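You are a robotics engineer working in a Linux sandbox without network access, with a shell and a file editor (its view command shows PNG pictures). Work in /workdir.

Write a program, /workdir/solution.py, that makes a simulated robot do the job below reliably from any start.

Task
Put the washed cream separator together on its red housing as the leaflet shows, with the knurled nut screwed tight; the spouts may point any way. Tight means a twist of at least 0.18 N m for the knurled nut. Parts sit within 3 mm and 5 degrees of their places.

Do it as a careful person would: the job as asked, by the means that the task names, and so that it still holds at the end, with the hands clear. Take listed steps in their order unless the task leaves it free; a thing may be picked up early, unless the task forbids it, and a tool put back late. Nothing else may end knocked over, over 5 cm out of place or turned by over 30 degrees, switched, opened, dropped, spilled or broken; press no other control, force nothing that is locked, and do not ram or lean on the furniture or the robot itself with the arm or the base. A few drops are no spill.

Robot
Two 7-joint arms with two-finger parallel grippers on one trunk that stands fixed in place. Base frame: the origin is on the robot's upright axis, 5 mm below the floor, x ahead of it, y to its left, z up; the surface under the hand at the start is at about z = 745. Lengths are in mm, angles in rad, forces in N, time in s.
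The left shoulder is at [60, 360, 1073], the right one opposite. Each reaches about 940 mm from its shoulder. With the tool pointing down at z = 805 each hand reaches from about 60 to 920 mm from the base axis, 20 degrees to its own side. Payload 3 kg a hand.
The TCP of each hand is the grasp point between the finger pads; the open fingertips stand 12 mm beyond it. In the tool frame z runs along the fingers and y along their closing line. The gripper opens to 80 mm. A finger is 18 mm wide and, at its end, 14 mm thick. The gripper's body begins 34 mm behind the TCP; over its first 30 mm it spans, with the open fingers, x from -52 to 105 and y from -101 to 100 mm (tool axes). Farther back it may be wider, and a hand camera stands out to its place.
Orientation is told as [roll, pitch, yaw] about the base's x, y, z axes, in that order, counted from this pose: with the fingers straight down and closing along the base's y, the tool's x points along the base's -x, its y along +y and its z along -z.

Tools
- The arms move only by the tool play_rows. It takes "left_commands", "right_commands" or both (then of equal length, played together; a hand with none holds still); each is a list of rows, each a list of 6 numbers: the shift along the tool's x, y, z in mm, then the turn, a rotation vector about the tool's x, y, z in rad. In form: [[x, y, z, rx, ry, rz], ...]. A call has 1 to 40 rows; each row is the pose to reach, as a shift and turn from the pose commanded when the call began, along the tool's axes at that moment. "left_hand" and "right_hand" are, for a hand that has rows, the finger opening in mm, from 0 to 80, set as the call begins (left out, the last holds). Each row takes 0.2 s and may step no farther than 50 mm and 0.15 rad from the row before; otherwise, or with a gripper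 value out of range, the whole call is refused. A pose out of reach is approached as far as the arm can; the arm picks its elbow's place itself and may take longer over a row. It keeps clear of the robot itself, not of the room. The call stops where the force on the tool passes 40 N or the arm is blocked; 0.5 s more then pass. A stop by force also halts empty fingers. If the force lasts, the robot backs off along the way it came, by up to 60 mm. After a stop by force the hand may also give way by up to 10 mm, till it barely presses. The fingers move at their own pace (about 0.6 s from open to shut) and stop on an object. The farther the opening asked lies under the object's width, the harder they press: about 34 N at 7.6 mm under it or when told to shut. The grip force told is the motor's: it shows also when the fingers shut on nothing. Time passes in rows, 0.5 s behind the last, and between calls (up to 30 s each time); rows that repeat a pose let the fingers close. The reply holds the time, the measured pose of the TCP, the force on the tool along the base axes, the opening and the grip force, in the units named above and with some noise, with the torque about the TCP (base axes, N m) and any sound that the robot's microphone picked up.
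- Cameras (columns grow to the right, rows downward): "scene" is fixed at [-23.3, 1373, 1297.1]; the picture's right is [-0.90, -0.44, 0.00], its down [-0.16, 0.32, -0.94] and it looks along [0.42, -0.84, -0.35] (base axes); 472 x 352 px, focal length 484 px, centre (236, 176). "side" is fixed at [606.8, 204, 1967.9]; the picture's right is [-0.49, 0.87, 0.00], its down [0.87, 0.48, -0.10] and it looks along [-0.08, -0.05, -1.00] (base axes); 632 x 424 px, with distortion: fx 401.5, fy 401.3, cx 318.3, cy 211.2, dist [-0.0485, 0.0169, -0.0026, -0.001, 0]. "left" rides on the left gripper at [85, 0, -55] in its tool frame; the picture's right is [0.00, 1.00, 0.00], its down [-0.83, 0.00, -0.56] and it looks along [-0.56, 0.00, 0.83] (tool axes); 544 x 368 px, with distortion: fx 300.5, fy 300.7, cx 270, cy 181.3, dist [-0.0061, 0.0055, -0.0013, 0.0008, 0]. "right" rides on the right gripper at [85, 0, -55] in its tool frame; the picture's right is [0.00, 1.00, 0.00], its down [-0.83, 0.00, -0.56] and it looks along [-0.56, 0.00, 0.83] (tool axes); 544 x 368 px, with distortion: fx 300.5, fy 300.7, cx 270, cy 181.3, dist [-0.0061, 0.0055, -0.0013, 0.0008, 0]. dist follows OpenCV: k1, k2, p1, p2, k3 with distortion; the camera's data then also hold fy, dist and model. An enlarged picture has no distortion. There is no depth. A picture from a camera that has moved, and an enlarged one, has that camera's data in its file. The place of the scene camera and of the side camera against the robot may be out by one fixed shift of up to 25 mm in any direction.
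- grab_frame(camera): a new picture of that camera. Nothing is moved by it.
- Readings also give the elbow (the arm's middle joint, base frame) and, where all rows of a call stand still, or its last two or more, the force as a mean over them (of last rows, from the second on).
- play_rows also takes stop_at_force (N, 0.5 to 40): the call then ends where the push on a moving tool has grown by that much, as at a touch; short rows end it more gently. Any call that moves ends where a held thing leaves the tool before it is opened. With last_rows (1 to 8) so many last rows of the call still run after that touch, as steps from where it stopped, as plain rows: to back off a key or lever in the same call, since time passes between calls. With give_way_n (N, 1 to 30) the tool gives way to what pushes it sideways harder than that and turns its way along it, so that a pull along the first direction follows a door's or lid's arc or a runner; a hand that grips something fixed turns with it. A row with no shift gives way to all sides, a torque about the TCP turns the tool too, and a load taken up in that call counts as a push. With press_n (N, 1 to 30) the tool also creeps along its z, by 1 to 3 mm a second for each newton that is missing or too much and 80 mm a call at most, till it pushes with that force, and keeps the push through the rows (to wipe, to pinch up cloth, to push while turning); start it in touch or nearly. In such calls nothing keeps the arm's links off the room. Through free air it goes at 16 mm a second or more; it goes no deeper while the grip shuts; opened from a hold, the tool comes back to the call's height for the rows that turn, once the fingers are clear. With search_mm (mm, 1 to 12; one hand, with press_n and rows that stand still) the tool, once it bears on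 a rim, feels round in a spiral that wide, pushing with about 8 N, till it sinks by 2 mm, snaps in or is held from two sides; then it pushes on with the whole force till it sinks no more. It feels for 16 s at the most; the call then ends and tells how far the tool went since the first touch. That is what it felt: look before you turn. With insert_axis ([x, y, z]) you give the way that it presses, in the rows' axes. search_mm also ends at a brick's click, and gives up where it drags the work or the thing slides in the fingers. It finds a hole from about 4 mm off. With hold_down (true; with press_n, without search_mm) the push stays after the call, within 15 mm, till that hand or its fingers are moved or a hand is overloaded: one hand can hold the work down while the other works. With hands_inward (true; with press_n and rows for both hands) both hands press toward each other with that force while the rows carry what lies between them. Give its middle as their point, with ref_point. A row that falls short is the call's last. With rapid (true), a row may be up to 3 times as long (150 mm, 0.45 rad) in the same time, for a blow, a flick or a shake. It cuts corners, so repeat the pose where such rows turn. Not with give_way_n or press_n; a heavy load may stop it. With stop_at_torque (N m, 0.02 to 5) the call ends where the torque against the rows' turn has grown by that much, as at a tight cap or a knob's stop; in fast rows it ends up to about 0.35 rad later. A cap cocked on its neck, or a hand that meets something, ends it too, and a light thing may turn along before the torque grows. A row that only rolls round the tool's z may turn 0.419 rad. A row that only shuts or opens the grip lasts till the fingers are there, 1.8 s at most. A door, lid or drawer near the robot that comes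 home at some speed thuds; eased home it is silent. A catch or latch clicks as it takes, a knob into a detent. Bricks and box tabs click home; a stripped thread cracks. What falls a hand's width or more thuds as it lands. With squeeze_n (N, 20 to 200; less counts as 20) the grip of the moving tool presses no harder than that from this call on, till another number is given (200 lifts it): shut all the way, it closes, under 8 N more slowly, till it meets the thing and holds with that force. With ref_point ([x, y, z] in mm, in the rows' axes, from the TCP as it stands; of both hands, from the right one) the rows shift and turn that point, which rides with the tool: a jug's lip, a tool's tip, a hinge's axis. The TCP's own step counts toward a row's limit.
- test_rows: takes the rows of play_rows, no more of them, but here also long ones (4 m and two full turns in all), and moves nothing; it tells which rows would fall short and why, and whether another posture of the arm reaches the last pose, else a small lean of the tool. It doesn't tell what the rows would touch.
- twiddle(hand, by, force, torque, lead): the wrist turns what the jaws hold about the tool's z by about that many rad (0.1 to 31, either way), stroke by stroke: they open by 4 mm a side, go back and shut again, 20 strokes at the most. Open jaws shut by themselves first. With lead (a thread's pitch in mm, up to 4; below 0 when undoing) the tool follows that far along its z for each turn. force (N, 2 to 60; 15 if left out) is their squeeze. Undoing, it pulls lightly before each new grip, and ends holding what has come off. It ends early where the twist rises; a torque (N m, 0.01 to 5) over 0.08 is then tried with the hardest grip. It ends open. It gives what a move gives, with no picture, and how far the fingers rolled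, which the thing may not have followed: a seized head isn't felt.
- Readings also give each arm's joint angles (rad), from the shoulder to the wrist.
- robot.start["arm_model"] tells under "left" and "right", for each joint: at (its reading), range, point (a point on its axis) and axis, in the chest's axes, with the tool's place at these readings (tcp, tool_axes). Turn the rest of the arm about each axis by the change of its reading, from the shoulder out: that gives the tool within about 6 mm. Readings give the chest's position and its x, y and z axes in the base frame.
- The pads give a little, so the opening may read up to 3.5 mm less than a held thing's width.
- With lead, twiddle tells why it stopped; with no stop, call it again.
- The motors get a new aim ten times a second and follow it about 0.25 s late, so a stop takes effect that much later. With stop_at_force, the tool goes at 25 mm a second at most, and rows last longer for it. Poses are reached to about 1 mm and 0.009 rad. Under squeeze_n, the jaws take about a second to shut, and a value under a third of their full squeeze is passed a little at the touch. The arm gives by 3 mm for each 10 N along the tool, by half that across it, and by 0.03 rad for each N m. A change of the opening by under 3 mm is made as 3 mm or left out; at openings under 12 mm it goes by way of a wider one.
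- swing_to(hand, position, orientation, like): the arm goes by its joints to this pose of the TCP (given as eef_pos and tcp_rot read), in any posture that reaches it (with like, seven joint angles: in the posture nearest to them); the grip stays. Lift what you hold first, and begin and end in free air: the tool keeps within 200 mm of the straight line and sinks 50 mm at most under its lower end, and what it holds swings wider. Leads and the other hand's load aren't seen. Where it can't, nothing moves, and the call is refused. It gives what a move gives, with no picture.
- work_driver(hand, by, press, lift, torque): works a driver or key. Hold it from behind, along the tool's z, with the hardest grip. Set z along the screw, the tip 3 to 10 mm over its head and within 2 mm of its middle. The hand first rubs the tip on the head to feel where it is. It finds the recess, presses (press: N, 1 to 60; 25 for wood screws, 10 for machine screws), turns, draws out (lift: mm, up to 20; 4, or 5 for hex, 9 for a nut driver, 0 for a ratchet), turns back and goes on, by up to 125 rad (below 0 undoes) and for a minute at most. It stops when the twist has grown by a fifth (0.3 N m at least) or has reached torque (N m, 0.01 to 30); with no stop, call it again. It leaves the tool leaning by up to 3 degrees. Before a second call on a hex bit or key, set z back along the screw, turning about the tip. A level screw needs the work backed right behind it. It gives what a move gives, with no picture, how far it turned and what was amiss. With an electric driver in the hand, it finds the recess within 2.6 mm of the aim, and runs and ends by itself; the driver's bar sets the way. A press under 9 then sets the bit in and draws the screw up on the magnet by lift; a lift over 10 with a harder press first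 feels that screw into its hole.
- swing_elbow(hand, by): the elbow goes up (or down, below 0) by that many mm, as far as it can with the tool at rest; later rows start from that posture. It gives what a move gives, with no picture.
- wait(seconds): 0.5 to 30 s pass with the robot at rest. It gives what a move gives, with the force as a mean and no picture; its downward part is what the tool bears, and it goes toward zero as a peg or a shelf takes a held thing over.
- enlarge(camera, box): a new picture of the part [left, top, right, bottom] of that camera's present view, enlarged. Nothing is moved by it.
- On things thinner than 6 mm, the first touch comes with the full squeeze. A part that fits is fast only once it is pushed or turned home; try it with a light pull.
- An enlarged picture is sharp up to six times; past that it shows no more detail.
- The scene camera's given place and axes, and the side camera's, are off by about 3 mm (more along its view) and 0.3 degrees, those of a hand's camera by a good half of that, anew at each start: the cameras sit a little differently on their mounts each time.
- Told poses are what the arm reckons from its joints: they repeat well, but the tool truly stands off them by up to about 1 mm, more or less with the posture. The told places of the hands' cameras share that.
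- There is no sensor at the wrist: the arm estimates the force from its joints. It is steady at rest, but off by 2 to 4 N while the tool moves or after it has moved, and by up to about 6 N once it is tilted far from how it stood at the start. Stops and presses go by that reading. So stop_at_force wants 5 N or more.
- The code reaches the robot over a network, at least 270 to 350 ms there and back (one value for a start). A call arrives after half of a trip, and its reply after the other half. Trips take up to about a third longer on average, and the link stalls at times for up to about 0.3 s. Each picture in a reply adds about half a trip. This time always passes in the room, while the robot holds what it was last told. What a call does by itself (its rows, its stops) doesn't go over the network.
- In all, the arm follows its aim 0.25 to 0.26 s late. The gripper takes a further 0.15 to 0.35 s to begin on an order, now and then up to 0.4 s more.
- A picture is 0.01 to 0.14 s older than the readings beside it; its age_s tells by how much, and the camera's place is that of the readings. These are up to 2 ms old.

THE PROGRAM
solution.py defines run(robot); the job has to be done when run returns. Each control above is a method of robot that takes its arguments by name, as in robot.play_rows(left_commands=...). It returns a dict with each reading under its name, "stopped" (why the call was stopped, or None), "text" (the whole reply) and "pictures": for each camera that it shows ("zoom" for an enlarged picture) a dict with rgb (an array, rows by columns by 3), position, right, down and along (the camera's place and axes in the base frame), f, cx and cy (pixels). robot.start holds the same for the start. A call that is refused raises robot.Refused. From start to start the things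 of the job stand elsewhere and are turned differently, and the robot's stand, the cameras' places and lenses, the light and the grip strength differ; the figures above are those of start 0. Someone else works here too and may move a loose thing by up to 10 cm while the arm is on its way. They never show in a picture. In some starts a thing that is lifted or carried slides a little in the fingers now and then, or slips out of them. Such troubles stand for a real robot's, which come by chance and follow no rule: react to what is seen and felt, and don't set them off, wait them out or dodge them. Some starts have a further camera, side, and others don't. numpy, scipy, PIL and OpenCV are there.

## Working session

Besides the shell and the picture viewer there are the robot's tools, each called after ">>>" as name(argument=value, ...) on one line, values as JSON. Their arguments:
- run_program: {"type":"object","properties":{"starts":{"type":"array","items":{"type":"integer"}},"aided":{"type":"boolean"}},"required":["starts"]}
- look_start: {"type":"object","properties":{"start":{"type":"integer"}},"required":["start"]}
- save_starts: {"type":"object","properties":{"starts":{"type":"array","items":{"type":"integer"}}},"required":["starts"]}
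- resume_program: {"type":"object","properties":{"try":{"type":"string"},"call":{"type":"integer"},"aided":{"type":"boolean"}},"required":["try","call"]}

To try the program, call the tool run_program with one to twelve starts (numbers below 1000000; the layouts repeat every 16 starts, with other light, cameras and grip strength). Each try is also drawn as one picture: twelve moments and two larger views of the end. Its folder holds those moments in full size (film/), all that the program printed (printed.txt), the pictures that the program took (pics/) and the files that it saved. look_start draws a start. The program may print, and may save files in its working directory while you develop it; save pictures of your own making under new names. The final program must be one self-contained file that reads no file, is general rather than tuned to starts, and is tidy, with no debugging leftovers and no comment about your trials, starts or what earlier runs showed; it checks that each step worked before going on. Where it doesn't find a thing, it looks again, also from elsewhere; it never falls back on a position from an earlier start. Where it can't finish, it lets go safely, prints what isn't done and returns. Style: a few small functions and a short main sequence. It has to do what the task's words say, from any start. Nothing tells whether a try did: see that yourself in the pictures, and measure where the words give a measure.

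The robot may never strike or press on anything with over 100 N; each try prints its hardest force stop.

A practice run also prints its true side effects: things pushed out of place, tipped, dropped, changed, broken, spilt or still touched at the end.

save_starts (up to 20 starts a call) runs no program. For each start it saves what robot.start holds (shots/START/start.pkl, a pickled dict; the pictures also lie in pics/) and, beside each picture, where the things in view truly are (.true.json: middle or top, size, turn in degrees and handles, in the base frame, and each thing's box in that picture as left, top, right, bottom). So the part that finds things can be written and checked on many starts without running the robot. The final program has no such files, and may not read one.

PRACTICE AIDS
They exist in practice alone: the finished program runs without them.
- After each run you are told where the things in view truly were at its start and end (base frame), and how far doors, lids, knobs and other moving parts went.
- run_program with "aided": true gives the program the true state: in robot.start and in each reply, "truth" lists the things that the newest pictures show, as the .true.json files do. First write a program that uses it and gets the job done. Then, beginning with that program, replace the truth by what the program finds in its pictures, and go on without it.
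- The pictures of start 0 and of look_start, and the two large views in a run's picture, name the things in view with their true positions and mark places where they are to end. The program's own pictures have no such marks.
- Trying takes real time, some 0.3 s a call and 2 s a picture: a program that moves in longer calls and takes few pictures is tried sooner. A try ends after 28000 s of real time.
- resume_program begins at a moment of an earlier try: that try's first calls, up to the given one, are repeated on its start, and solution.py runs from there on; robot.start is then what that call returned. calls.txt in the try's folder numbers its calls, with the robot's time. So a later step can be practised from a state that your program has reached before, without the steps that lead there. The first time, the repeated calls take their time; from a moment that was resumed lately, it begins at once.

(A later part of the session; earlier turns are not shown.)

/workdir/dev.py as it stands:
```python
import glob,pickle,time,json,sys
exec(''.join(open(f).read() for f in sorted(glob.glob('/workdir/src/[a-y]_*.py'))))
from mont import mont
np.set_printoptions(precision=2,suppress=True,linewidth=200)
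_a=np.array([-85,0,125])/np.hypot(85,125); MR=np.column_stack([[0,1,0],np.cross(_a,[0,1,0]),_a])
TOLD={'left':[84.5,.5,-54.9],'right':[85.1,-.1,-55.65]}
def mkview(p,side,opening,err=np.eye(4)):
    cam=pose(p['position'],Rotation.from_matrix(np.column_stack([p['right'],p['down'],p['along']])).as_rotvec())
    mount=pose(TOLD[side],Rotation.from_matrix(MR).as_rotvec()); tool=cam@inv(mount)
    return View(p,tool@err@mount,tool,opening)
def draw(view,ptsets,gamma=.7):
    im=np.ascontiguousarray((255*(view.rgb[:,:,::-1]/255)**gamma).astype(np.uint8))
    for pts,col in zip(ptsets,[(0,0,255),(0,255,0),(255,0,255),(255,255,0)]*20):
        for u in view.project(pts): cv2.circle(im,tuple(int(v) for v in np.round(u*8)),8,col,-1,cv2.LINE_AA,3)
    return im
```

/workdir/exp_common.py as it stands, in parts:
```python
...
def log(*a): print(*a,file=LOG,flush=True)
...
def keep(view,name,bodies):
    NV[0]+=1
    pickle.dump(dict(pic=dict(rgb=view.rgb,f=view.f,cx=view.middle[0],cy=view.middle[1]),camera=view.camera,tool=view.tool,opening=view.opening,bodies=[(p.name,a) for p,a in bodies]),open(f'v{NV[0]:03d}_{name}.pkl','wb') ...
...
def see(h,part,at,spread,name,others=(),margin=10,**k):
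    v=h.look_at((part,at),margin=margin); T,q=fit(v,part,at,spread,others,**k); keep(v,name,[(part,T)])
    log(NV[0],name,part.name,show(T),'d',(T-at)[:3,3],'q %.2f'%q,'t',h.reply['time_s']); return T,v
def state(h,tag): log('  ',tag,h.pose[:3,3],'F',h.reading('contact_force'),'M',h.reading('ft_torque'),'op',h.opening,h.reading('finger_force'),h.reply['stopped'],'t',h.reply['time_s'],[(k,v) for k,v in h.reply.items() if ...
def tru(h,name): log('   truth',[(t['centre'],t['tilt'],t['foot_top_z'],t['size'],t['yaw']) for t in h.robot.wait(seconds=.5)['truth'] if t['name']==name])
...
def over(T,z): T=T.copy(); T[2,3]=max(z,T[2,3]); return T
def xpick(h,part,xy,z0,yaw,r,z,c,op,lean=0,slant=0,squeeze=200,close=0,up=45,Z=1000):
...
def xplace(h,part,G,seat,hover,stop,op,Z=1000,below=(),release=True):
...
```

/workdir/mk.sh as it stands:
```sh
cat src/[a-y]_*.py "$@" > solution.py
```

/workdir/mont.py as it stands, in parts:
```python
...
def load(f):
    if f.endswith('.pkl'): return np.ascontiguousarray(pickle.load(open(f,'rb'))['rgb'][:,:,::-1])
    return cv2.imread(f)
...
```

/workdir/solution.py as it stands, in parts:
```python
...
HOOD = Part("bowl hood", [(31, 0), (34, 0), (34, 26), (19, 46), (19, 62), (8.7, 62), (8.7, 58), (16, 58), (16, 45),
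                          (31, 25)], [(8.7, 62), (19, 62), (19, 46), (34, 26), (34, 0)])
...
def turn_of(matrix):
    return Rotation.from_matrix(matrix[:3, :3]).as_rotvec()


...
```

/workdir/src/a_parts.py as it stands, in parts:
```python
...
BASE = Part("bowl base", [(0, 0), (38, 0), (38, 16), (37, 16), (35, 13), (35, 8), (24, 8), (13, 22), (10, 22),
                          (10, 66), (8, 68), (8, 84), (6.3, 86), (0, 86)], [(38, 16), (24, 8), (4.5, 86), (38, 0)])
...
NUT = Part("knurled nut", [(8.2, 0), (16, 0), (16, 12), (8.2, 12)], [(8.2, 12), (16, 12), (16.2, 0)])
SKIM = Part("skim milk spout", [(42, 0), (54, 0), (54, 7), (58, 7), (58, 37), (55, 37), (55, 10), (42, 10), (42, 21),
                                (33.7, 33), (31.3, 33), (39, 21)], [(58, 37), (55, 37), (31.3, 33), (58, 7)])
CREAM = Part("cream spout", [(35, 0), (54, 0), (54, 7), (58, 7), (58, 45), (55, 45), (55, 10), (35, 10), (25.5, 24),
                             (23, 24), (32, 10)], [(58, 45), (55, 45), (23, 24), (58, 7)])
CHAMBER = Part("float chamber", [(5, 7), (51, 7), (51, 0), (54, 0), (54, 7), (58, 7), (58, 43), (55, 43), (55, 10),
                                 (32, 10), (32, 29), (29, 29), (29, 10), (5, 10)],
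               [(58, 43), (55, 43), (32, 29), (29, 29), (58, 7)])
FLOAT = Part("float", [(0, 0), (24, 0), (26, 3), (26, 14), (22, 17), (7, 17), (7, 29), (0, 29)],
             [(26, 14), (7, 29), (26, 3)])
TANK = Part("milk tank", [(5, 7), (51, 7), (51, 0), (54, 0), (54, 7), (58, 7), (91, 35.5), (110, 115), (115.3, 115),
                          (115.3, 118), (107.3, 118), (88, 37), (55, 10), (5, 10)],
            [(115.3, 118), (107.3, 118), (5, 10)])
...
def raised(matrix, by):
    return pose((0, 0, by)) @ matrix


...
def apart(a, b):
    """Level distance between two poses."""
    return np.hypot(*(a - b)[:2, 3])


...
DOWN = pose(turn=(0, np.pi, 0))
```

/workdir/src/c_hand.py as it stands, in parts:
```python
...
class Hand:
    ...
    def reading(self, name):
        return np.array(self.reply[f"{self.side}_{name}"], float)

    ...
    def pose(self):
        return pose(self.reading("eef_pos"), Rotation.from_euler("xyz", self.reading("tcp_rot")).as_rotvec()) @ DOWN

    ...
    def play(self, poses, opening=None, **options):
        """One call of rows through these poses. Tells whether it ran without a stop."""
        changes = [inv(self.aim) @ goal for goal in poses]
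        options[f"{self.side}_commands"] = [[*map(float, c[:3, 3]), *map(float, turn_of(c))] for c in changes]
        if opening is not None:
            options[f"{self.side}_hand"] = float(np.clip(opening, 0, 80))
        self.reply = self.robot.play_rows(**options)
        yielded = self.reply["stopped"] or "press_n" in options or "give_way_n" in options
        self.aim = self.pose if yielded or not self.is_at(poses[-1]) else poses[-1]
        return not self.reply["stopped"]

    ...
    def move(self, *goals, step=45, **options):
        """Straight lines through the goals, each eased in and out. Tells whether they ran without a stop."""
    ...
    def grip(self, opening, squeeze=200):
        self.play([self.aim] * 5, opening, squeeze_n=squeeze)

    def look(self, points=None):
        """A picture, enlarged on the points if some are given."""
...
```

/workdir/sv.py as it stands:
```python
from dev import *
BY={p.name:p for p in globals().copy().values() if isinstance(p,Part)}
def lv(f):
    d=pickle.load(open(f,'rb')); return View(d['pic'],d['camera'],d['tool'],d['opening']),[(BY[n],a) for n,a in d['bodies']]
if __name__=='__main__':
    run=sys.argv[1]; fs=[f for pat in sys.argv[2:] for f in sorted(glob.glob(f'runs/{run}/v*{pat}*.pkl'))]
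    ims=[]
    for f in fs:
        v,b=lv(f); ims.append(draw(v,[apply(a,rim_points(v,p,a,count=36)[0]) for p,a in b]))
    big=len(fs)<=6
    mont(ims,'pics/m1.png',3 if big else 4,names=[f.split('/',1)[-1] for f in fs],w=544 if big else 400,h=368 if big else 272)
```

View /workdir/pics/m1.png

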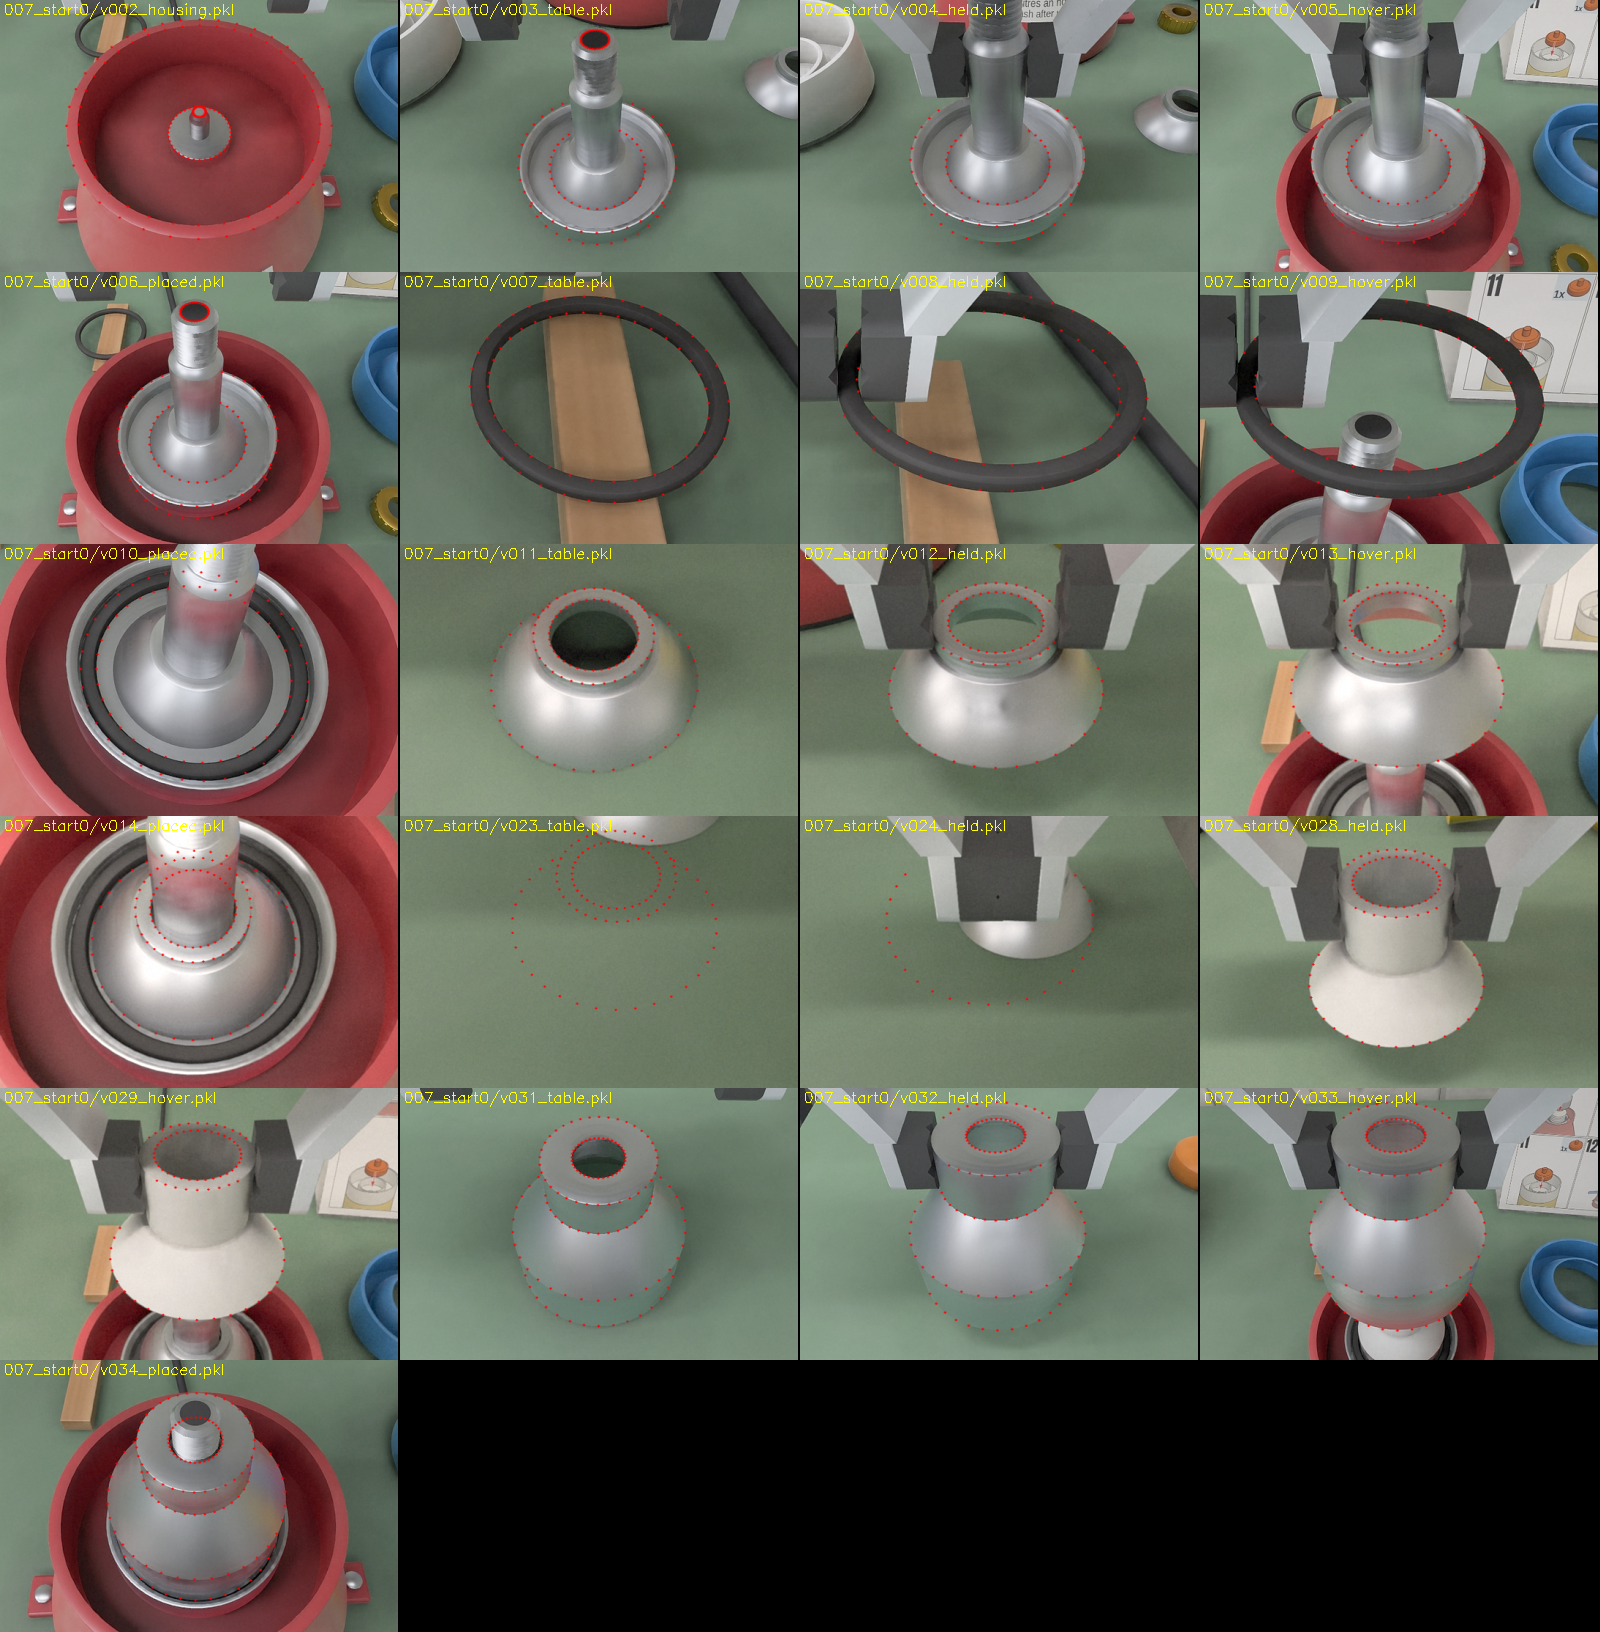

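```bash
cd /workdir && grep -m1 'stopped in row' runs/007_start0/log.txt; python3 - <<'E'
import pickle
S=pickle.load(open('runs/007_start0/state.pkl','rb'))
open('exp_state.py','w').write('STATE='+repr({k:[m.tolist() for m in v] for k,v in S.items()})+'''
def resume(robot):
    for s in STATE: robot.start.setdefault('pictures',{})[s]=robot.grab_frame(camera=s)['pictures'][s]
    robot.start.update({k:v for k,v in robot.wait(seconds=.5).items() if k!='pictures'})
    L,R=Hand(robot,'left'),Hand(robot,'right'); H={}
    for h in (L,R): H[h],h.mount,h.told_mount=map(np.array,STATE[h.side])
    return L,R,H,{L:pose((400,420,1050))@DOWN,R:pose((400,-330,1050))@DOWN}
''')
E
cat > exp2.py <<'E'
def run(robot):
    L,R,H,park=resume(robot)
    G=xpick(R,NUT,(544,51),745,1.57,0,8,6,50)
    R.move(over(R.aim,1000),pose((500,100,1000))@DOWN)
    seat=raised(H[R],165)
    G=xplace(R,NUT,G,seat,24,0,45,release=False)
    see(R,NUT,R.pose@G,(2,2,2,.05,.05,0),'on')
    for i in range(3):
        R.reply=robot.twiddle(hand='right',by=12,force=20,torque=.3,lead=2); R.aim=R.pose; state(R,'tw'); tru(R,NUT.name); tru(R,BASE.name)
        see(R,NUT,R.pose@G,(2,2,3,.05,.05,0),'tw')
    R.grip(50); R.move(raised(R.aim,60))
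    G=xpick(R,SKIM,(644,0),745,-1.2,-56.5,32,7,12)
    xplace(R,SKIM,G,raised(H[R],108),75,-5,10,Z=1000)
    G=xpick(R,CREAM,(543,-183),745,0,-56.5,37,4,16)
    xplace(R,CREAM,G,raised(H[R],138),45,-5,10,Z=1020)
    R.move(over(R.aim,1050),park[R])
    G=xpick(L,CHAMBER,(441,362),745,0.6,56.5,35,4,16,Z=1020)
    xplace(L,CHAMBER,G,raised(H[L],176),25,-5,10,Z=1020)
    G=xpick(L,FLOAT,(455,516),745,0,0,24,7,30,Z=1020)
    xplace(L,FLOAT,G,raised(H[L],186),45,-5,25,Z=1020)
    G=xpick(L,TANK,(715,556),745,-.5,-106,98,3,30,slant=.235,up=70,Z=1020)
    L.move(raised(L.aim,100)); tru(L,TANK.name); state(L,'tank')
    R.move(pose((500,200,1020),(0,0,1.1))@pose(turn=(0,-.7,0))@DOWN); keep(R.look(L.pose[:3,3]+[[50,50,50],[-50,-50,-50]]),'side',[])
E
sh mk.sh exp_common.py exp_state.py exp2.py
```

```text
   down [551. 188. 937.] F [-0.3 -2.1  0.5] M [0.12 0.01 0.2 ] op 0.0 26.1 stopped in row 7 (right hand): the force on the tool changed by as much as was asked; the commanded pose now lies on the row's line, as far along as the tool got t 272.2 []
```

>>> resume_program(try="007_start0", call=211, aided=true)

```text
start 0: the program ran to its end; ended at 796 s after 157 calls; force stops 0; side effects: sep tank is still touched; picture: runs/008_start0/film.png
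truly, at the start (base frame, mm): bowl base middle [355.0, 213.0, 788.0], turned -92.0 degrees; rubber ring middle [713.0, 275.0, 759.0], turned -90.0 degrees; cone disc middle [417.0, 93.0, 754.0], turned 5.0 degrees; cone disc middle [545.0, -368.0, 754.0], turned 120.0 degrees; cone disc middle [365.0, -117.0, 754.0], turned -76.0 degrees; cone disc middle [359.0, -216.0, 754.0], turned -20.0 degrees; necked disc middle [374.0, -8.0, 761.0], turned 154.0 degrees; bowl hood middle [348.0, 665.0, 776.0], turned 97.0 degrees; skim milk spout middle [646.0, -44.0, 763.0], turned -87.0 degrees; cream spout middle [540.0, -139.0, 767.0], turned 94.0 degrees; float chamber middle [441.0, 362.0, 766.0], turned -64.0 degrees; float middle [455.0, 516.0, 759.0], turned 28.0 degrees; milk tank middle [715.0, 556.0, 804.0], turned 108.0 degrees; knurled nut middle [544.0, 51.0, 751.0], turned -90.0 degrees; leaflet middle [856.0, -161.0, 877.0], turned -96.0 degrees; ring rest middle [713.0, 275.0, 751.0], turned 0.0 degrees
truly, at the end (base frame, mm): bowl base middle [551.0, 190.0, 881.0], turned -32.0 degrees; rubber ring middle [552.0, 190.0, 846.0], turned -40.0 degrees; cone disc middle [551.0, 190.0, 856.0], turned 68.0 degrees; cone disc middle [609.0, -385.0, 754.0], turned 119.0 degrees; cone disc middle [551.0, 190.0, 862.0], turned -12.0 degrees; cone disc middle [551.0, 190.0, 868.0], turned 43.0 degrees; necked disc middle [551.0, 190.0, 881.0], turned -144.0 degrees; bowl hood middle [551.0, 190.0, 879.0], turned 161.0 degrees; skim milk spout middle [553.0, 146.0, 871.0], turned -87.0 degrees; cream spout middle [549.0, 234.0, 905.0], turned 94.0 degrees; float chamber middle [552.0, 190.0, 945.0], turned -63.0 degrees; float middle [552.0, 190.0, 948.0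], turned 33.0 degrees; milk tank middle [712.0, 556.0, 932.0], turned 109.0 degrees; knurled nut middle [551.0, 190.0, 925.0], turned -82.0 degrees; ring rest middle [712.0, 281.0, 751.0], turned 0.0 degrees
```

```bash
cd /workdir; sed 's/ None t/ t/; s/ \[\]$//; s/  */ /g; s/the force on the tool changed.*got/F/' runs/008_start0/log.txt | grep -v -e '^ err' -e '^ hover' | cut -c1-330; python3 sv.py 008_start0 '00[1-59]' '01[01389]' '02'
```

```text
1 table knurled nut [543.65 52.54 744.18] ax [0. 0.] d [-0.35 1.54 -0.82] q 0.98 t 384.4
 down [545.6 51.5 757.8] F [ 0.8 -1.6 0.5] M [-0.04 0.24 0.35] op 49.6 0.0 t 392.7
 grip [543.5 53.1 757.8] F [-0.6 -1.2 0.1] M [0.03 0.09 0.26] op 32.0 34.3 t 400.1
 lift [542.9 52. 788.2] F [-0.4 -0.6 0.4] M [0. 0.12 0.14] op 32.0 34.3 t 401.6
2 held knurled nut [543.09 52.8 773.92] ax [ 0.15 -0.68] d [ 0.04 1.46 -0.66] q 0.99 t 401.6
 truth [([543.0, 51.0, 781.0], 0, [775.0, 787.0], [33.0, 33.0, 12.0], -90.0)]
3 hover knurled nut [552.47 189.37 932.54] ax [-0.11 0.1 ] d [-0.32 0.2 -0.34] q 0.99 t 410.9
 down [551.8 190.8 935.4] F [ 1.4 -0.5 1. ] M [-0.09 0.12 0.2 ] op 32.0 34.0 stopped in row 5 (right hand): F t 418.4
 part at [ 1.07 0.5 11.88]
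 truth [([551.0, 190.0, 928.0], 0, [922.0, 935.0], [33.0, 33.0, 12.0], 179.0)]
4 on knurled nut [552.69 190.74 921.32] ax [-0.56 0.25] d [ 0.29 -0.02 0.02] q 0.99 t 418.4
 tw [551.3 189.9 933.7] F [ 0.6 -1.3 0.3] M [0.1 0.13 0.33] op 49.1 0.0 t 472.3 [('fingers rolled', 12.008), ('strokes', 5)]
 truth [([552.0, 190.0, 927.0], 0, [921.0, 933.0], [33.0, 33.0, 12.0], -149.0)]
 truth [([552.0, 190.0, 881.0], 0, [838.0, 924.0], [76.0, 76.0, 86.0], 154.0)]
5 tw knurled nut [552.28 190.54 920.64] ax [ 0.27 -0.24] d [0.61 0.29 1.05] q 0.99 t 472.3
 tw [552.5 190.7 932.2] F [ 0.8 -1.4 -0.6] M [ 0.17 -0.07 0.3 ] op 49.1 0.1 t 529.6 [('fingers rolled', 12.008), ('strokes', 6)]
 truth [([552.0, 190.0, 926.0], 0, [920.0, 932.0], [33.0, 33.0, 12.0], -115.0)]
 truth [([552.0, 190.0, 881.0], 0, [838.0, 924.0], [76.0, 76.0, 86.0], 96.0)]
6 tw knurled nut [552.02 191.94 918.87] ax [-0.21 -0.54] d [-0.45 0.62 0.77] q 0.99 t 529.6
 tw [551.4 190.6 931. ] F [-0.5 -1. 1.6] M [-0.02 -0.09 0.17] op 49.1 0.1 t 587.9 [('fingers rolled', 12.008), ('strokes', 6)]
 truth [([551.0, 190.0, 925.0], 0, [919.0, 931.0], [33.0, 33.0, 12.0], -82.0)]
 truth [([551.0, 190.0, 881.0], 0, [838.0, 924.0], [76.0, 76.0, 86.0], -32.0)]
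7 tw knurled nut [551. 191.11 918.01] ax [ 0.17 -0.19] d [ 0.13 -0.15 1.1 ] q 0.99 t 587.9
8 table skim milk spout [642.55 0.48 744.48] ax [0. 0.] d [-1.45 0.48 -0.52] q 1.00 t 602.4
 down [590.9 -18.4 787.2] F [-0.3 -0.7 0.8] M [-0.11 -0.28 0.28] op 12.1 0.1 stopped in row 4 (right hand): F t 609.5
 grip [590.3 -18.8 787.2] F [ 0.4 -1.6 0.4] M [ 0.04 -0.16 0.2 ] op 3.4 34.1 t 611.8
 lift [590.4 -19.2 817.3] F [-0.3 -0.6 0.1] M [-0.07 -0.01 0.15] op 3.4 34.4 t 613.6
9 held skim milk spout [642.65 1.6 774.32] ax [-0.02 -0.18] d [ 0.65 1.94 -0.2 ] q 0.93 t 613.6
 truth [([646.0, -43.0, 793.0], 0, [775.0, 812.0], [204.0, 116.0, 37.0], -86.0)]
10 hover skim milk spout [550.51 190.79 927.13] ax [ 0.37 -1.16] d [-0.18 0.52 -0.59] q 0.88 t 619.9
 down [499.1 170.8 895.8] F [-0.2 0.3 1.7] M [-0.28 0.03 0.22] op 3.2 34.3 stopped in row 17 (right hand): F t 630.5
 part at [0.22 1.14 0.28]
 truth [([554.0, 146.0, 872.0], 0, [853.0, 890.0], [204.0, 116.0, 37.0], -87.0)]
11 placed skim milk spout [550.96 190.93 852.44] ax [-0.09 -0.15] d [-0.37 0.68 0.03] q 0.81 t 636.1
 truth [([553.0, 146.0, 871.0], 0, [853.0, 890.0], [204.0, 116.0, 37.0], -87.0)]
12 table cream spout [ 542.12 -182.33 744.58] ax [0. 0.] d [-0.88 0.67 -0.42] q 0.99 t 642.9
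 down [ 540.5 -240. 786.6] F [ 0. -0.6 -0.1] M [ 0.01 -0.04 0.42] op 16.3 0.0 t 651.1
 grip [ 541.5 -239.1 786. ] F [-0.5 -1.2 -0.1] M [ 0.16 -0.03 0.23] op 3.4 33.8 t 658.5
 lift [ 541.8 -238.5 815.3] F [ 0.7 0.2 -0.5] M [-0.13 0.06 0.04] op 3.4 34.2 t 660.0
13 held cream spout [ 541.99 -182.67 773.4 ] ax [0.04 0.24] d [-0.28 -0.9 -0.43] q 1.00 t 660.0
 truth [([539.0, -139.0, 796.0], 0, [773.0, 819.0], [204.0, 116.0, 45.0], 94.0)]
14 hover cream spout [550.9 189.36 926.43] ax [0.23 0.36] d [-0.04 0.18 -0.44] q 0.98 t 667.4
 down [551.4 134.4 923.9] F [ 1.1 -0.7 4.8] M [-0.02 -0.33 0.28] op 3.4 33.7 t 676.5
 part at [ 0.41 0.29 -0.05]
 truth [([549.0, 234.0, 905.0], 0, [883.0, 928.0], [204.0, 116.0, 45.0], 94.0)]
15 placed cream spout [551.38 190.33 882.48] ax [-0.09 -0.04] d [0.05 0.07 0.06] q 0.91 t 682.3
 truth [([549.0, 234.0, 905.0], 0, [883.0, 928.0], [204.0, 116.0, 45.0], 94.0)]
16 table float chamber [441.28 361.5 744.56] ax [0. 0.] d [ 0.28 -0.5 -0.44] q 0.99 t 692.8
 down [409. 408.2 783.4] F [-0.2 0.1 0.4] M [-0.08 0.03 0.11] op 16.2 0.0 t 701.0
 grip [409.9 408.3 784.4] F [-0.4 -0.3 0.8] M [ 0.09 0.11 -0.07] op 3.1 33.6 t 708.4
 lift [409.5 408.7 814.3] F [ 1. 0.5 -2. ] M [ 0.04 0.25 -0.1 ] op 3.1 33.8 t 709.9
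17 held float chamber [441.5 362.67 774.49] ax [ 0.11 -0.1 ] d [1.06 0.3 0.24] q 0.98 t 709.9
 truth [([441.0, 363.0, 796.0], 0, [774.0, 818.0], [116.0, 116.0, 43.0], -63.0)]
18 hover float chamber [551.33 189. 944.89] ax [ 0.14 -0.11] d [-0.4 0.36 0.08] q 0.99 t 716.1
 down [519.8 235.3 962.9] F [-0.3 0.4 -0.2] M [0.04 0.1 0.02] op 3.1 33.8 stopped in row 8 (left hand): F t 721.8
 part at [-0.12 0.05 2.76]
 truth [([552.0, 190.0, 945.0], 0, [924.0, 967.0], [116.0, 116.0, 43.0], -63.0)]
19 placed float chamber [551.75 189.08 923.56] ax [0.09 0.01] d [-0.25 -0.03 3.23] q 0.98 t 727.2
 truth [([552.0, 190.0, 945.0], 0, [924.0, 967.0], [116.0, 116.0, 43.0], -63.0)]
20 table float [455.57 515.36 744.24] ax [0. 0.] d [ 0.57 -0.64 -0.76] q 0.93 t 733.2
 down [456.3 515. 774.6] F [ 0.8 0.1 -0.5] M [0.07 0.17 0.11] op 30.1 0.1 t 741.3
 grip [455.8 515.2 775.5] F [ 0.9 -0.5 -0.8] M [0.16 0.25 0.1 ] op 12.9 34.0 t 746.2
 lift [455.5 515.5 805.4] F [-0.1 -0.4 -1.2] M [0.14 0.21 0.01] op 12.9 33.7 t 747.7
21 held float [454.97 515.58 774.73] ax [ 0.81 -0.08] d [-0.4 -0.09 0.49] q 0.97 t 747.7
 truth [([455.0, 516.0, 789.0], 0, [775.0, 804.0], [52.0, 52.0, 29.0], 29.0)]
22 hover float [552.02 189.41 971.81] ax [-0.15 -0.07] d [ 0.07 0.65 -4.3 ] q 0.96 t 754.6
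 down [552.6 189. 968.1] F [-0.4 1.7 -1.4] M [-0.09 0.11 0.04] op 12.8 33.9 stopped in row 11 (left hand): F t 760.8
 part at [ 0.89 -0.16 2.9 ]
 truth [([552.0, 190.0, 948.0], 0, [934.0, 963.0], [52.0, 52.0, 29.0], 33.0)]
23 placed float [552.44 189.18 933.32] ax [-0.12 0.21] d [0.44 0.07 2.99] q 0.90 t 766.2
 truth [([552.0, 190.0, 948.0], 0, [934.0, 963.0], [52.0, 52.0, 29.0], 33.0)]
24 table milk tank [715.37 555.64 743.91] ax [0. 0.] d [ 0.37 -0.36 -1.09] q 0.86 t 772.0
 down [664.1 462.3 844.5] F [-0.3 0.4 -1.2] M [0.02 0.1 0.1 ] op 29.8 0.1 t 781.1
 grip [664.2 462.3 845. ] F [ 0.4 0.9 -0.2] M [0.12 0.11 0. ] op 3.7 33.8 t 784.5
 lift [663.4 462.2 874.3] F [ 0. 0. -4.7] M [-0.27 0.14 0. ] op 3.6 34.2 t 786.2
25 held milk tank [714.24 556.01 773.73] ax [ 0.25 -0.27] d [0. 0. 0.] q 0.00 t 786.2
 truth [([712.0, 556.0, 832.0], 0, [772.0, 892.0], [231.0, 231.0, 118.0], 109.0)]
 truth [([712.0, 555.0, 932.0], 0, [872.0, 992.0], [231.0, 231.0, 118.0], 109.0)]
 tank [663.6 461.7 974.7] F [-0.6 0.1 -5.2] M [-0.2 0.1 -0.1] op 3.6 33.8 t 790.0
```

View /workdir/pics/m1.png

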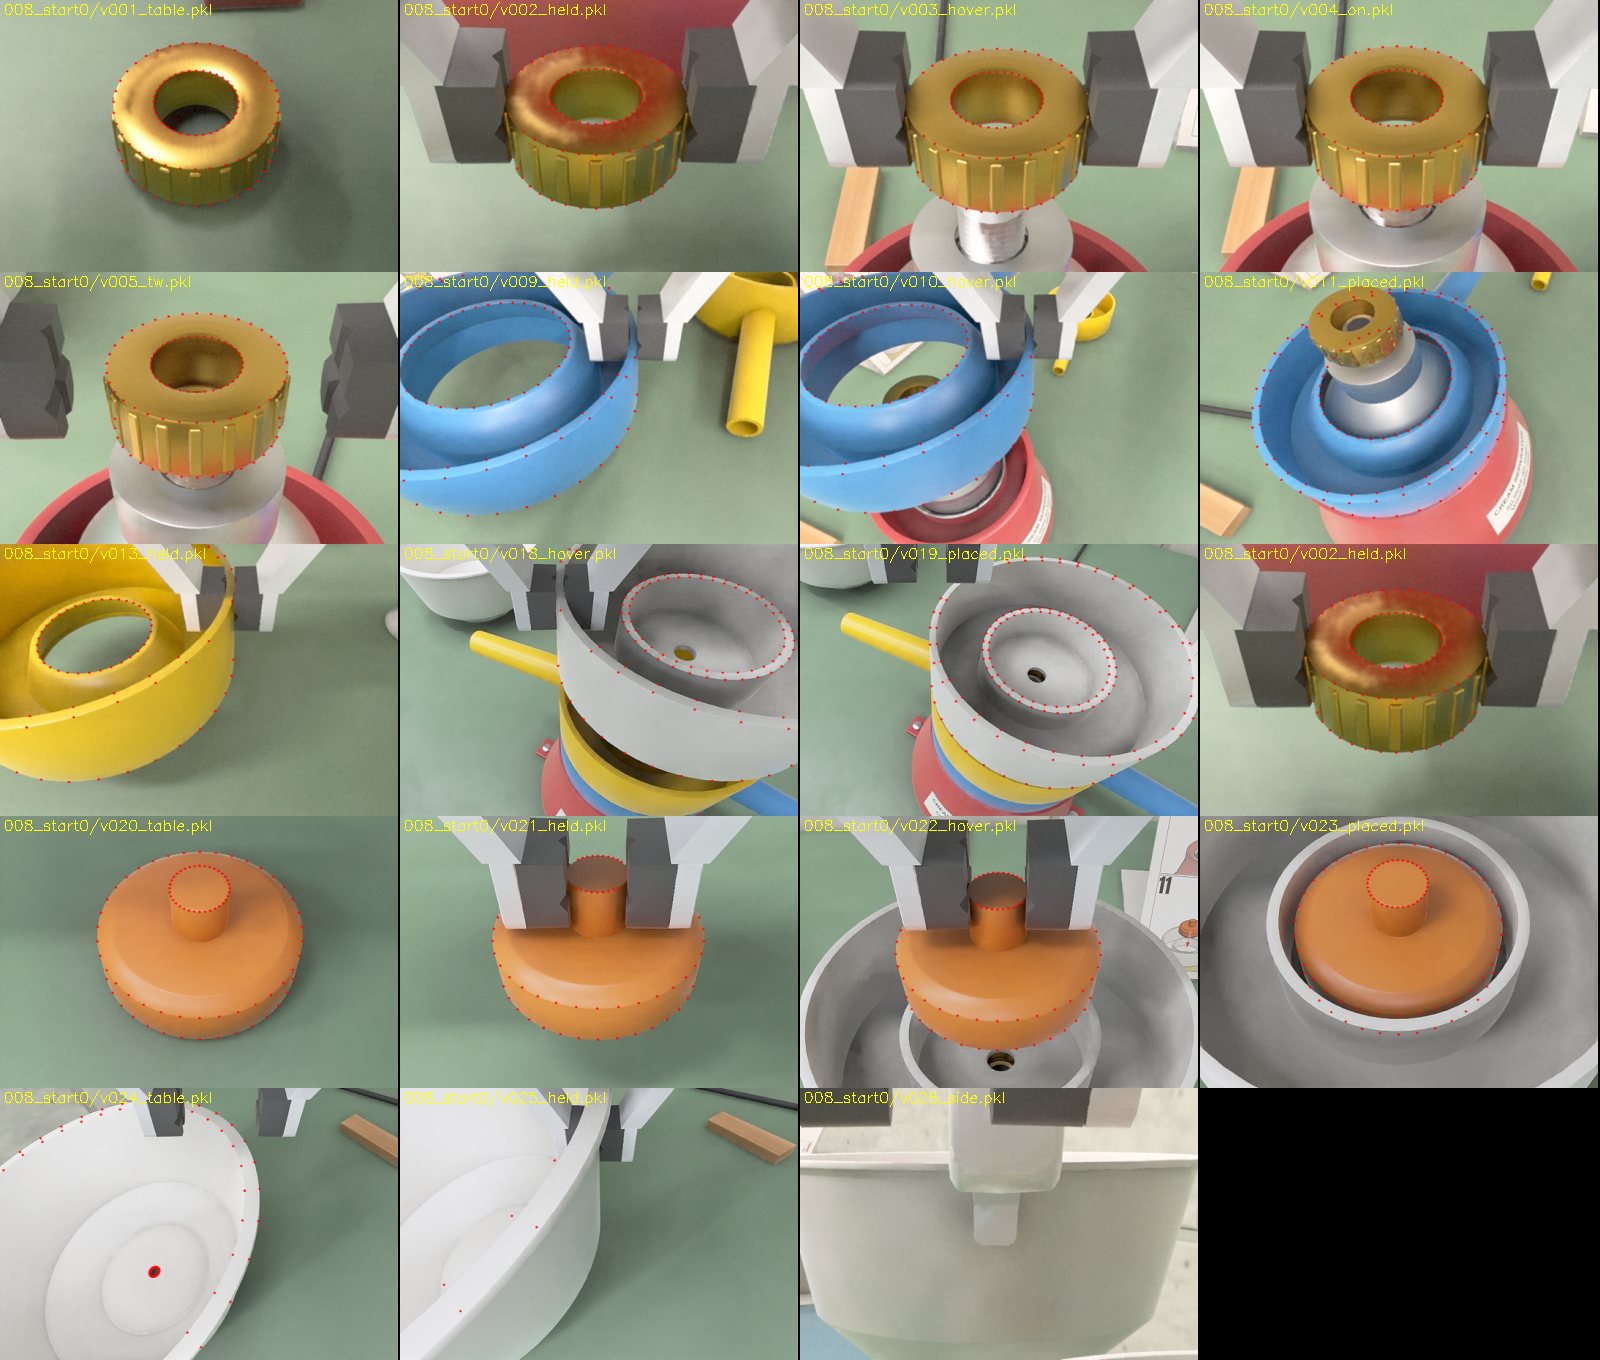

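```bash
cd /workdir && grep -n -B4 -m1 twiddle runs/008_start0/calls.txt; ls -la --time-style=full-iso runs/007_start0/solution.py runs/007_start0/film.png runs/008_start0/film.png exp1.py exp2.py | cut -c30-; cat > exp3.py <<'E'
def yaws(h):
    r=h.robot.wait(seconds=1); T={t['name']:t for t in r['truth']}
    log('      ',[(n[-4:],T[n]['yaw'],T[n]['foot_top_z'][0],T[n]['tilt']) for n in (NUT.name,BASE.name,HOOD.name) if n in T],r[h.side+'_contact_force'],r[h.side+'_ft_torque'])
def run(robot):
    L,R,H,park=resume(robot)
    log(R.reply['text']); yaws(R)
    for i,press in enumerate([8,8,15,15,15,15,15,15,15,15,15]):
        n=8 if i==0 else 16
        R.play([R.aim]*3+[R.aim@pose(turn=(0,0,.25*(k+1))) for k in range(n)],press_n=press); state(R,f'turn {press}'); yaws(R)
        if i==0: log(R.reply['text'])
        R.grip(42); R.play([R.aim@pose(turn=(0,0,-.4*(k+1))) for k in range(5)]);R.play([R.aim@pose(turn=(0,0,-.4*(k+1))) for k in range(5)]); R.grip(0)
E
python3 - <<'E'
s=open('src/c_hand.py').read()
s=s.replace('''        options[f"{self.side}_commands"] = [[*map(float, c[:3, 3]), *map(float, turn_of(c))] for c in changes]
''','''        rows = np.array([[*change[:3, 3], *turn_of(change)] for change in changes])
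        rows[:, 5] = np.unwrap(rows[:, 5])
        options[f"{self.side}_commands"] = rows.tolist()
''')
open('src/c_hand.py','w').write(s)
E
sh mk.sh exp_common.py exp_state.py exp3.py
```

```text
236-236 416.5 s play_rows
237-237 418.4 s play_rows
238-238 419.8 s wait
239-239 420.2 s enlarge
240:240 472.3 s twiddle
302 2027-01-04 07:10:38.393855408 +0000 exp1.py
273 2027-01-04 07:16:18.427023319 +0000 exp2.py
170 1970-01-01 00:00:00.000000000 +0000 runs/007_start0/film.png
615 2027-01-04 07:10:50.301762325 +0000 runs/007_start0/solution.py
439 1970-01-01 00:00:00.000000000 +0000 runs/008_start0/film.png
```

>>> resume_program(try="008_start0", call=238, aided=true)

```text
start 0: the program ran to its end; ended at 570 s after 70 calls; force stops 28, the hardest at 106 N; side effects: none; picture: runs/009_start0/film.png
truly, at the start (base frame, mm): bowl base middle [355.0, 213.0, 788.0], turned -92.0 degrees; rubber ring middle [713.0, 275.0, 759.0], turned -90.0 degrees; cone disc middle [417.0, 93.0, 754.0], turned 5.0 degrees; cone disc middle [545.0, -368.0, 754.0], turned 120.0 degrees; cone disc middle [365.0, -117.0, 754.0], turned -76.0 degrees; cone disc middle [359.0, -216.0, 754.0], turned -20.0 degrees; necked disc middle [374.0, -8.0, 761.0], turned 154.0 degrees; bowl hood middle [348.0, 665.0, 776.0], turned 97.0 degrees; skim milk spout middle [646.0, -44.0, 763.0], turned -87.0 degrees; cream spout middle [540.0, -139.0, 767.0], turned 94.0 degrees; float chamber middle [441.0, 362.0, 766.0], turned -64.0 degrees; float middle [455.0, 516.0, 759.0], turned 28.0 degrees; milk tank middle [715.0, 556.0, 804.0], turned 108.0 degrees; knurled nut middle [544.0, 51.0, 751.0], turned -90.0 degrees; leaflet middle [856.0, -161.0, 877.0],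 turned -96.0 degrees; ring rest middle [713.0, 275.0, 751.0], turned 0.0 degrees
truly, at the end (base frame, mm): bowl base middle [547.0, 150.0, 884.0], turned -117.0 degrees; cone disc middle [609.0, -385.0, 754.0], turned 119.0 degrees; bowl hood middle [547.0, 152.0, 883.0], turned 129.0 degrees; skim milk spout middle [646.0, -44.0, 763.0], turned -87.0 degrees; cream spout middle [540.0, -139.0, 767.0], turned 94.0 degrees; float chamber middle [440.0, 363.0, 766.0], turned -65.0 degrees; float middle [455.0, 516.0, 759.0], turned 28.0 degrees; milk tank middle [715.0, 556.0, 804.0], turned 108.0 degrees; knurled nut middle [542.0, 110.0, 906.0], turned 8.0 degrees; ring rest middle [712.0, 281.0, 751.0], turned 0.0 degrees
```

```bash
cd /workdir; sed 's/ None t/ t/; s/ \[\]$//; s/  */ /g; s/the force on the tool changed.*got/F/' runs/009_start0/log.txt | grep -v -e '^left' -e '^chest' | cut -c1-330
```

```text
time_s: 422.4
right_eef_pos: [551.8, 190.8, 935.5]
right_tcp_rot: [0.0, 0.012, 0.0]
right_contact_force: [1.0, -0.6, 0.9]
right_mean force: [1.05, -0.61, 0.83]
right_ft_torque: [-0.11, 0.15, 0.19]
right_opening: 32.0
right_finger_force: 34.6
right_joint angles: [0.569, 0.778, 0.386, 1.312, -0.29, 1.114, 0.983]
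right_elbow: [276.0, -185.2, 1244.0]
 [(' nut', 179.0, 922.0, 0), ('base', -92.0, 838.0, 0), ('hood', 102.0, 848.0, 0)] [1.0, -0.6, 0.9] [-0.12, 0.14, 0.2]
 turn 8 [516.9 221.4 930. ] F [ 2.2 -1.6 0.2] M [0.14 0.26 0.26] op 32.8 33.8 stopped in row 10 (right hand): the force on the tool passed its limit at 60 N (the readings are from after the stop); the commanded pose is now the measured one t 427.1 [('stops so far', '1, the hardest at 60 N')]
 [(' nut', 121.0, 912.0, 30), ('base', -83.0, 822.0, 30), ('hood', 109.0, 835.0, 30)] [2.7, -0.9, -0.2] [0.07, 0.11, 0.32]
time_s: 427.1
right_eef_pos: [516.9, 221.4, 930.0]
right_tcp_rot: [-0.049, 0.059, -1.279]
right_contact_force: [2.2, -1.6, 0.2]
right_ft_torque: [0.14, 0.26, 0.26]
right_opening: 32.8
right_finger_force: 33.8
right_joint angles: [0.951, 0.754, -0.089, 1.314, 0.155, 1.089, 2.091]
right_elbow: [226.0, -138.9, 1246.9]
right joints allow a turn about the tool's z of: [0.0, -6.109]
stops so far: 1, the hardest at 60 N
stopped in row 10 (right hand): the force on the tool passed its limit at 60 N (the readings are from after the stop); the commanded pose is now the measured one
 turn 8 [514. 222.2 897.7] F [-0.3 -1. 0.4] M [-0.01 0.01 0.32] op 0.0 22.5 t 442.0 [('stops so far', '1, the hardest at 60 N')]
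 [(' nut', 50.0, 922.0, 0), ('base', -88.0, 838.0, 0), ('hood', 101.0, 848.0, 0)] [1.6, 0.1, 0.7] [-0.11, 0.18, 0.31]
 turn 15 [512.1 229.8 872.7] F [ 0.2 -1.6 0.8] M [0.08 0.05 0.05] op 10.0 0.1 stopped in row 16 (right hand): the force on the tool passed its limit at 55 N (the readings are from after the stop); the commanded pose is now the measured one t 455.9 [('stops so far', '3, the hardest at 60 N')]
 [(' nut', 19.0, 910.0, 36), ('base', -104.0, 821.0, 36), ('hood', 77.0, 833.0, 36)] [0.5, -1.0, 1.6] [0.0, 0.17, 0.06]
 turn 15 [517.7 233.5 872.8] F [ 1.4 -1.6 0.8] M [0.06 0.32 0.16] op 9.4 2.5 stopped in row 15 (right hand): the force on the tool passed its limit at 49 N (the readings are from after the stop); the commanded pose is now the measured one t 469.6 [('stops so far', '5, the hardest at 60 N')]
 [(' nut', 12.0, 883.0, 62), ('base', -110.0, 825.0, 62), ('hood', 125.0, 830.0, 62)] [0.9, -0.6, -0.1] [-0.05, 0.27, 0.16]
 turn 15 [479.8 249.9 827.1] F [ 1.3 -1.3 0.3] M [0.05 0.12 0.22] op 0.0 0.1 stopped in row 11 (right hand): the force on the tool passed its limit at 46 N (the readings are from after the stop); the commanded pose is now the measured one t 482.7 [('stops so far', '8, the hardest at 65 N')]
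 [(' nut', 8.0, 884.0, 61), ('base', -117.0, 824.0, 61), ('hood', 129.0, 827.0, 61)] [0.7, -1.7, -0.1] [0.19, 0.02, 0.21]
 turn 15 [472.5 254.8 815.5] F [0.2 2.2 0.7] M [-0.13 0.45 0.21] op 0.0 0.0 stopped in row 11 (right hand): the force on the tool passed its limit at 49 N (the readings are from after the stop); the commanded pose is now the measured one t 495.1 [('stops so far', '11, the hardest at 65 N')]
 [(' nut', 8.0, 884.0, 61), ('base', -117.0, 824.0, 61), ('hood', 129.0, 827.0, 61)] [2.0, 1.0, -0.5] [-0.03, 0.66, 0.14]
 turn 15 [463.9 253.3 780.3] F [-1.1 1.4 -0.5] M [-0.09 -0.02 0.19] op 0.0 0.1 stopped in row 11 (right hand): the force on the tool passed its limit at 40 N (the readings are from after the stop); the commanded pose is now the measured one t 507.8 [('stops so far', '14, the hardest at 65 N')]
 [(' nut', 8.0, 884.0, 61), ('base', -117.0, 824.0, 61), ('hood', 129.0, 827.0, 61)] [-0.9, 0.3, -1.1] [-0.07, 0.05, 0.09]
 turn 15 [455.2 251.9 757.3] F [ 0.4 -0.7 2.1] M [0.06 0.13 0.42] op 9.9 0.0 stopped in row 11 (right hand): the force on the tool passed its limit at 42 N (the readings are from after the stop); the commanded pose is now the measured one t 520.3 [('stops so far', '17, the hardest at 79 N')]
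 [(' nut', 8.0, 884.0, 61), ('base', -117.0, 824.0, 61), ('hood', 129.0, 827.0, 61)] [-0.8, -1.0, 2.7] [0.01, 0.07, 0.4]
 turn 15 [446. 254.1 757.5] F [-0.2 -1.1 1.6] M [0.04 0.08 0.09] op 9.4 2.9 stopped in row 11 (right hand): the force on the tool passed its limit at 69 N (the readings are from after the stop); the commanded pose is now the measured one t 533.4 [('stops so far', '20, the hardest at 79 N')]
 [(' nut', 8.0, 884.0, 61), ('base', -117.0, 824.0, 61), ('hood', 129.0, 827.0, 61)] [-0.4, -2.0, 0.9] [0.1, -0.01, 0.13]
 turn 15 [434.6 256.5 757.4] F [ 0.6 -0.6 1.5] M [-0.12 0.27 0.03] op 0.0 0.0 stopped in row 12 (right hand): the force on the tool passed its limit at 45 N (the readings are from after the stop); the commanded pose is now the measured one t 546.7 [('stops so far', '23, the hardest at 79 N')]
 [(' nut', 8.0, 884.0, 61), ('base', -117.0, 824.0, 61), ('hood', 129.0, 827.0, 61)] [-0.6, -0.3, 0.1] [-0.11, -0.01, 0.17]
 turn 15 [418.2 254. 757. ] F [-1.5 -0.8 1.1] M [ 0.05 -0.07 0.15] op 8.5 2.3 stopped in row 13 (right hand): the force on the tool passed its limit at 55 N (the readings are from after the stop); the commanded pose is now the measured one t 560.0 [('stops so far', '26, the hardest at 106 N')]
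 [(' nut', 8.0, 884.0, 61), ('base', -117.0, 824.0, 61), ('hood', 129.0, 827.0, 61)] [-0.3, -0.3, 0.8] [-0.08, 0.01, 0.06]
```

```bash
cd /workdir && cat > exp3.py <<'E'
def yaws(h):
    r=h.robot.wait(seconds=.5); T={t['name']:t for t in r['truth']}
    log('      ',[(n[-4:],T[n]['yaw'],T[n]['foot_top_z'][0],T[n]['tilt']) for n in (NUT.name,BASE.name,HOOD.name) if n in T],r[h.side+'_contact_force'],r[h.side+'_ft_torque'])
def roll(h,by,step,pre=0,**k):
    n=int(np.ceil(abs(by)/step))
    return h.play([h.aim]*pre+[h.aim@pose(turn=(0,0,by*(i+1)/n)) for i in range(n)],**k)
def run(robot):
    L,R,H,park=resume(robot)
    q7=lambda:R.reading('joint angles')[6]
    for i,press in enumerate([8,8,15,15,15,15,15,15,15,15,15,15]):
        ok=roll(R,1.6-q7(),.25,4,press_n=press); state(R,f'turn {press} q7 {q7()}'); yaws(R)
        if not ok or apart(R.pose,H[R])>4: return
        R.grip(42); roll(R,-3.1-q7(),.4); 
        if apart(R.pose,H[R])>4: return
        R.grip(0); state(R,'regrip')
E
sh mk.sh exp_common.py exp_state.py exp3.py
```

```text
(no output)
```

>>> resume_program(try="008_start0", call=238, aided=true)

```text
start 0: the program ran to its end; ended at 604 s after 63 calls; force stops 2, the hardest at 40 N; side effects: sep hood is still touched; picture: runs/010_start0/film.png
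truly, at the start (base frame, mm): bowl base middle [355.0, 213.0, 788.0], turned -92.0 degrees; rubber ring middle [713.0, 275.0, 759.0], turned -90.0 degrees; cone disc middle [417.0, 93.0, 754.0], turned 5.0 degrees; cone disc middle [545.0, -368.0, 754.0], turned 120.0 degrees; cone disc middle [365.0, -117.0, 754.0], turned -76.0 degrees; cone disc middle [359.0, -216.0, 754.0], turned -20.0 degrees; necked disc middle [374.0, -8.0, 761.0], turned 154.0 degrees; bowl hood middle [348.0, 665.0, 776.0], turned 97.0 degrees; skim milk spout middle [646.0, -44.0, 763.0], turned -87.0 degrees; cream spout middle [540.0, -139.0, 767.0], turned 94.0 degrees; float chamber middle [441.0, 362.0, 766.0], turned -64.0 degrees; float middle [455.0, 516.0, 759.0], turned 28.0 degrees; milk tank middle [715.0, 556.0, 804.0], turned 108.0 degrees; knurled nut middle [544.0, 51.0, 751.0], turned -90.0 degrees; leaflet middle [856.0, -161.0, 877.0], turned -96.0 degrees; ring rest middle [713.0, 275.0, 751.0], turned 0.0 degrees
truly, at the end (base frame, mm): bowl base middle [552.0, 190.0, 881.0], turned 167.0 degrees; rubber ring middle [552.0, 190.0, 846.0], turned 157.0 degrees; cone disc middle [609.0, -385.0, 754.0], turned 119.0 degrees; bowl hood middle [552.0, 191.0, 879.0], turned 11.0 degrees; skim milk spout middle [646.0, -44.0, 763.0], turned -87.0 degrees; cream spout middle [540.0, -139.0, 767.0], turned 94.0 degrees; float chamber middle [441.0, 362.0, 766.0], turned -64.0 degrees; float middle [455.0, 516.0, 759.0], turned 28.0 degrees; milk tank middle [715.0, 556.0, 804.0], turned 108.0 degrees; knurled nut middle [552.0, 190.0, 926.0], turned 55.0 degrees; ring rest middle [712.0, 281.0, 751.0], turned 0.0 degrees
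```

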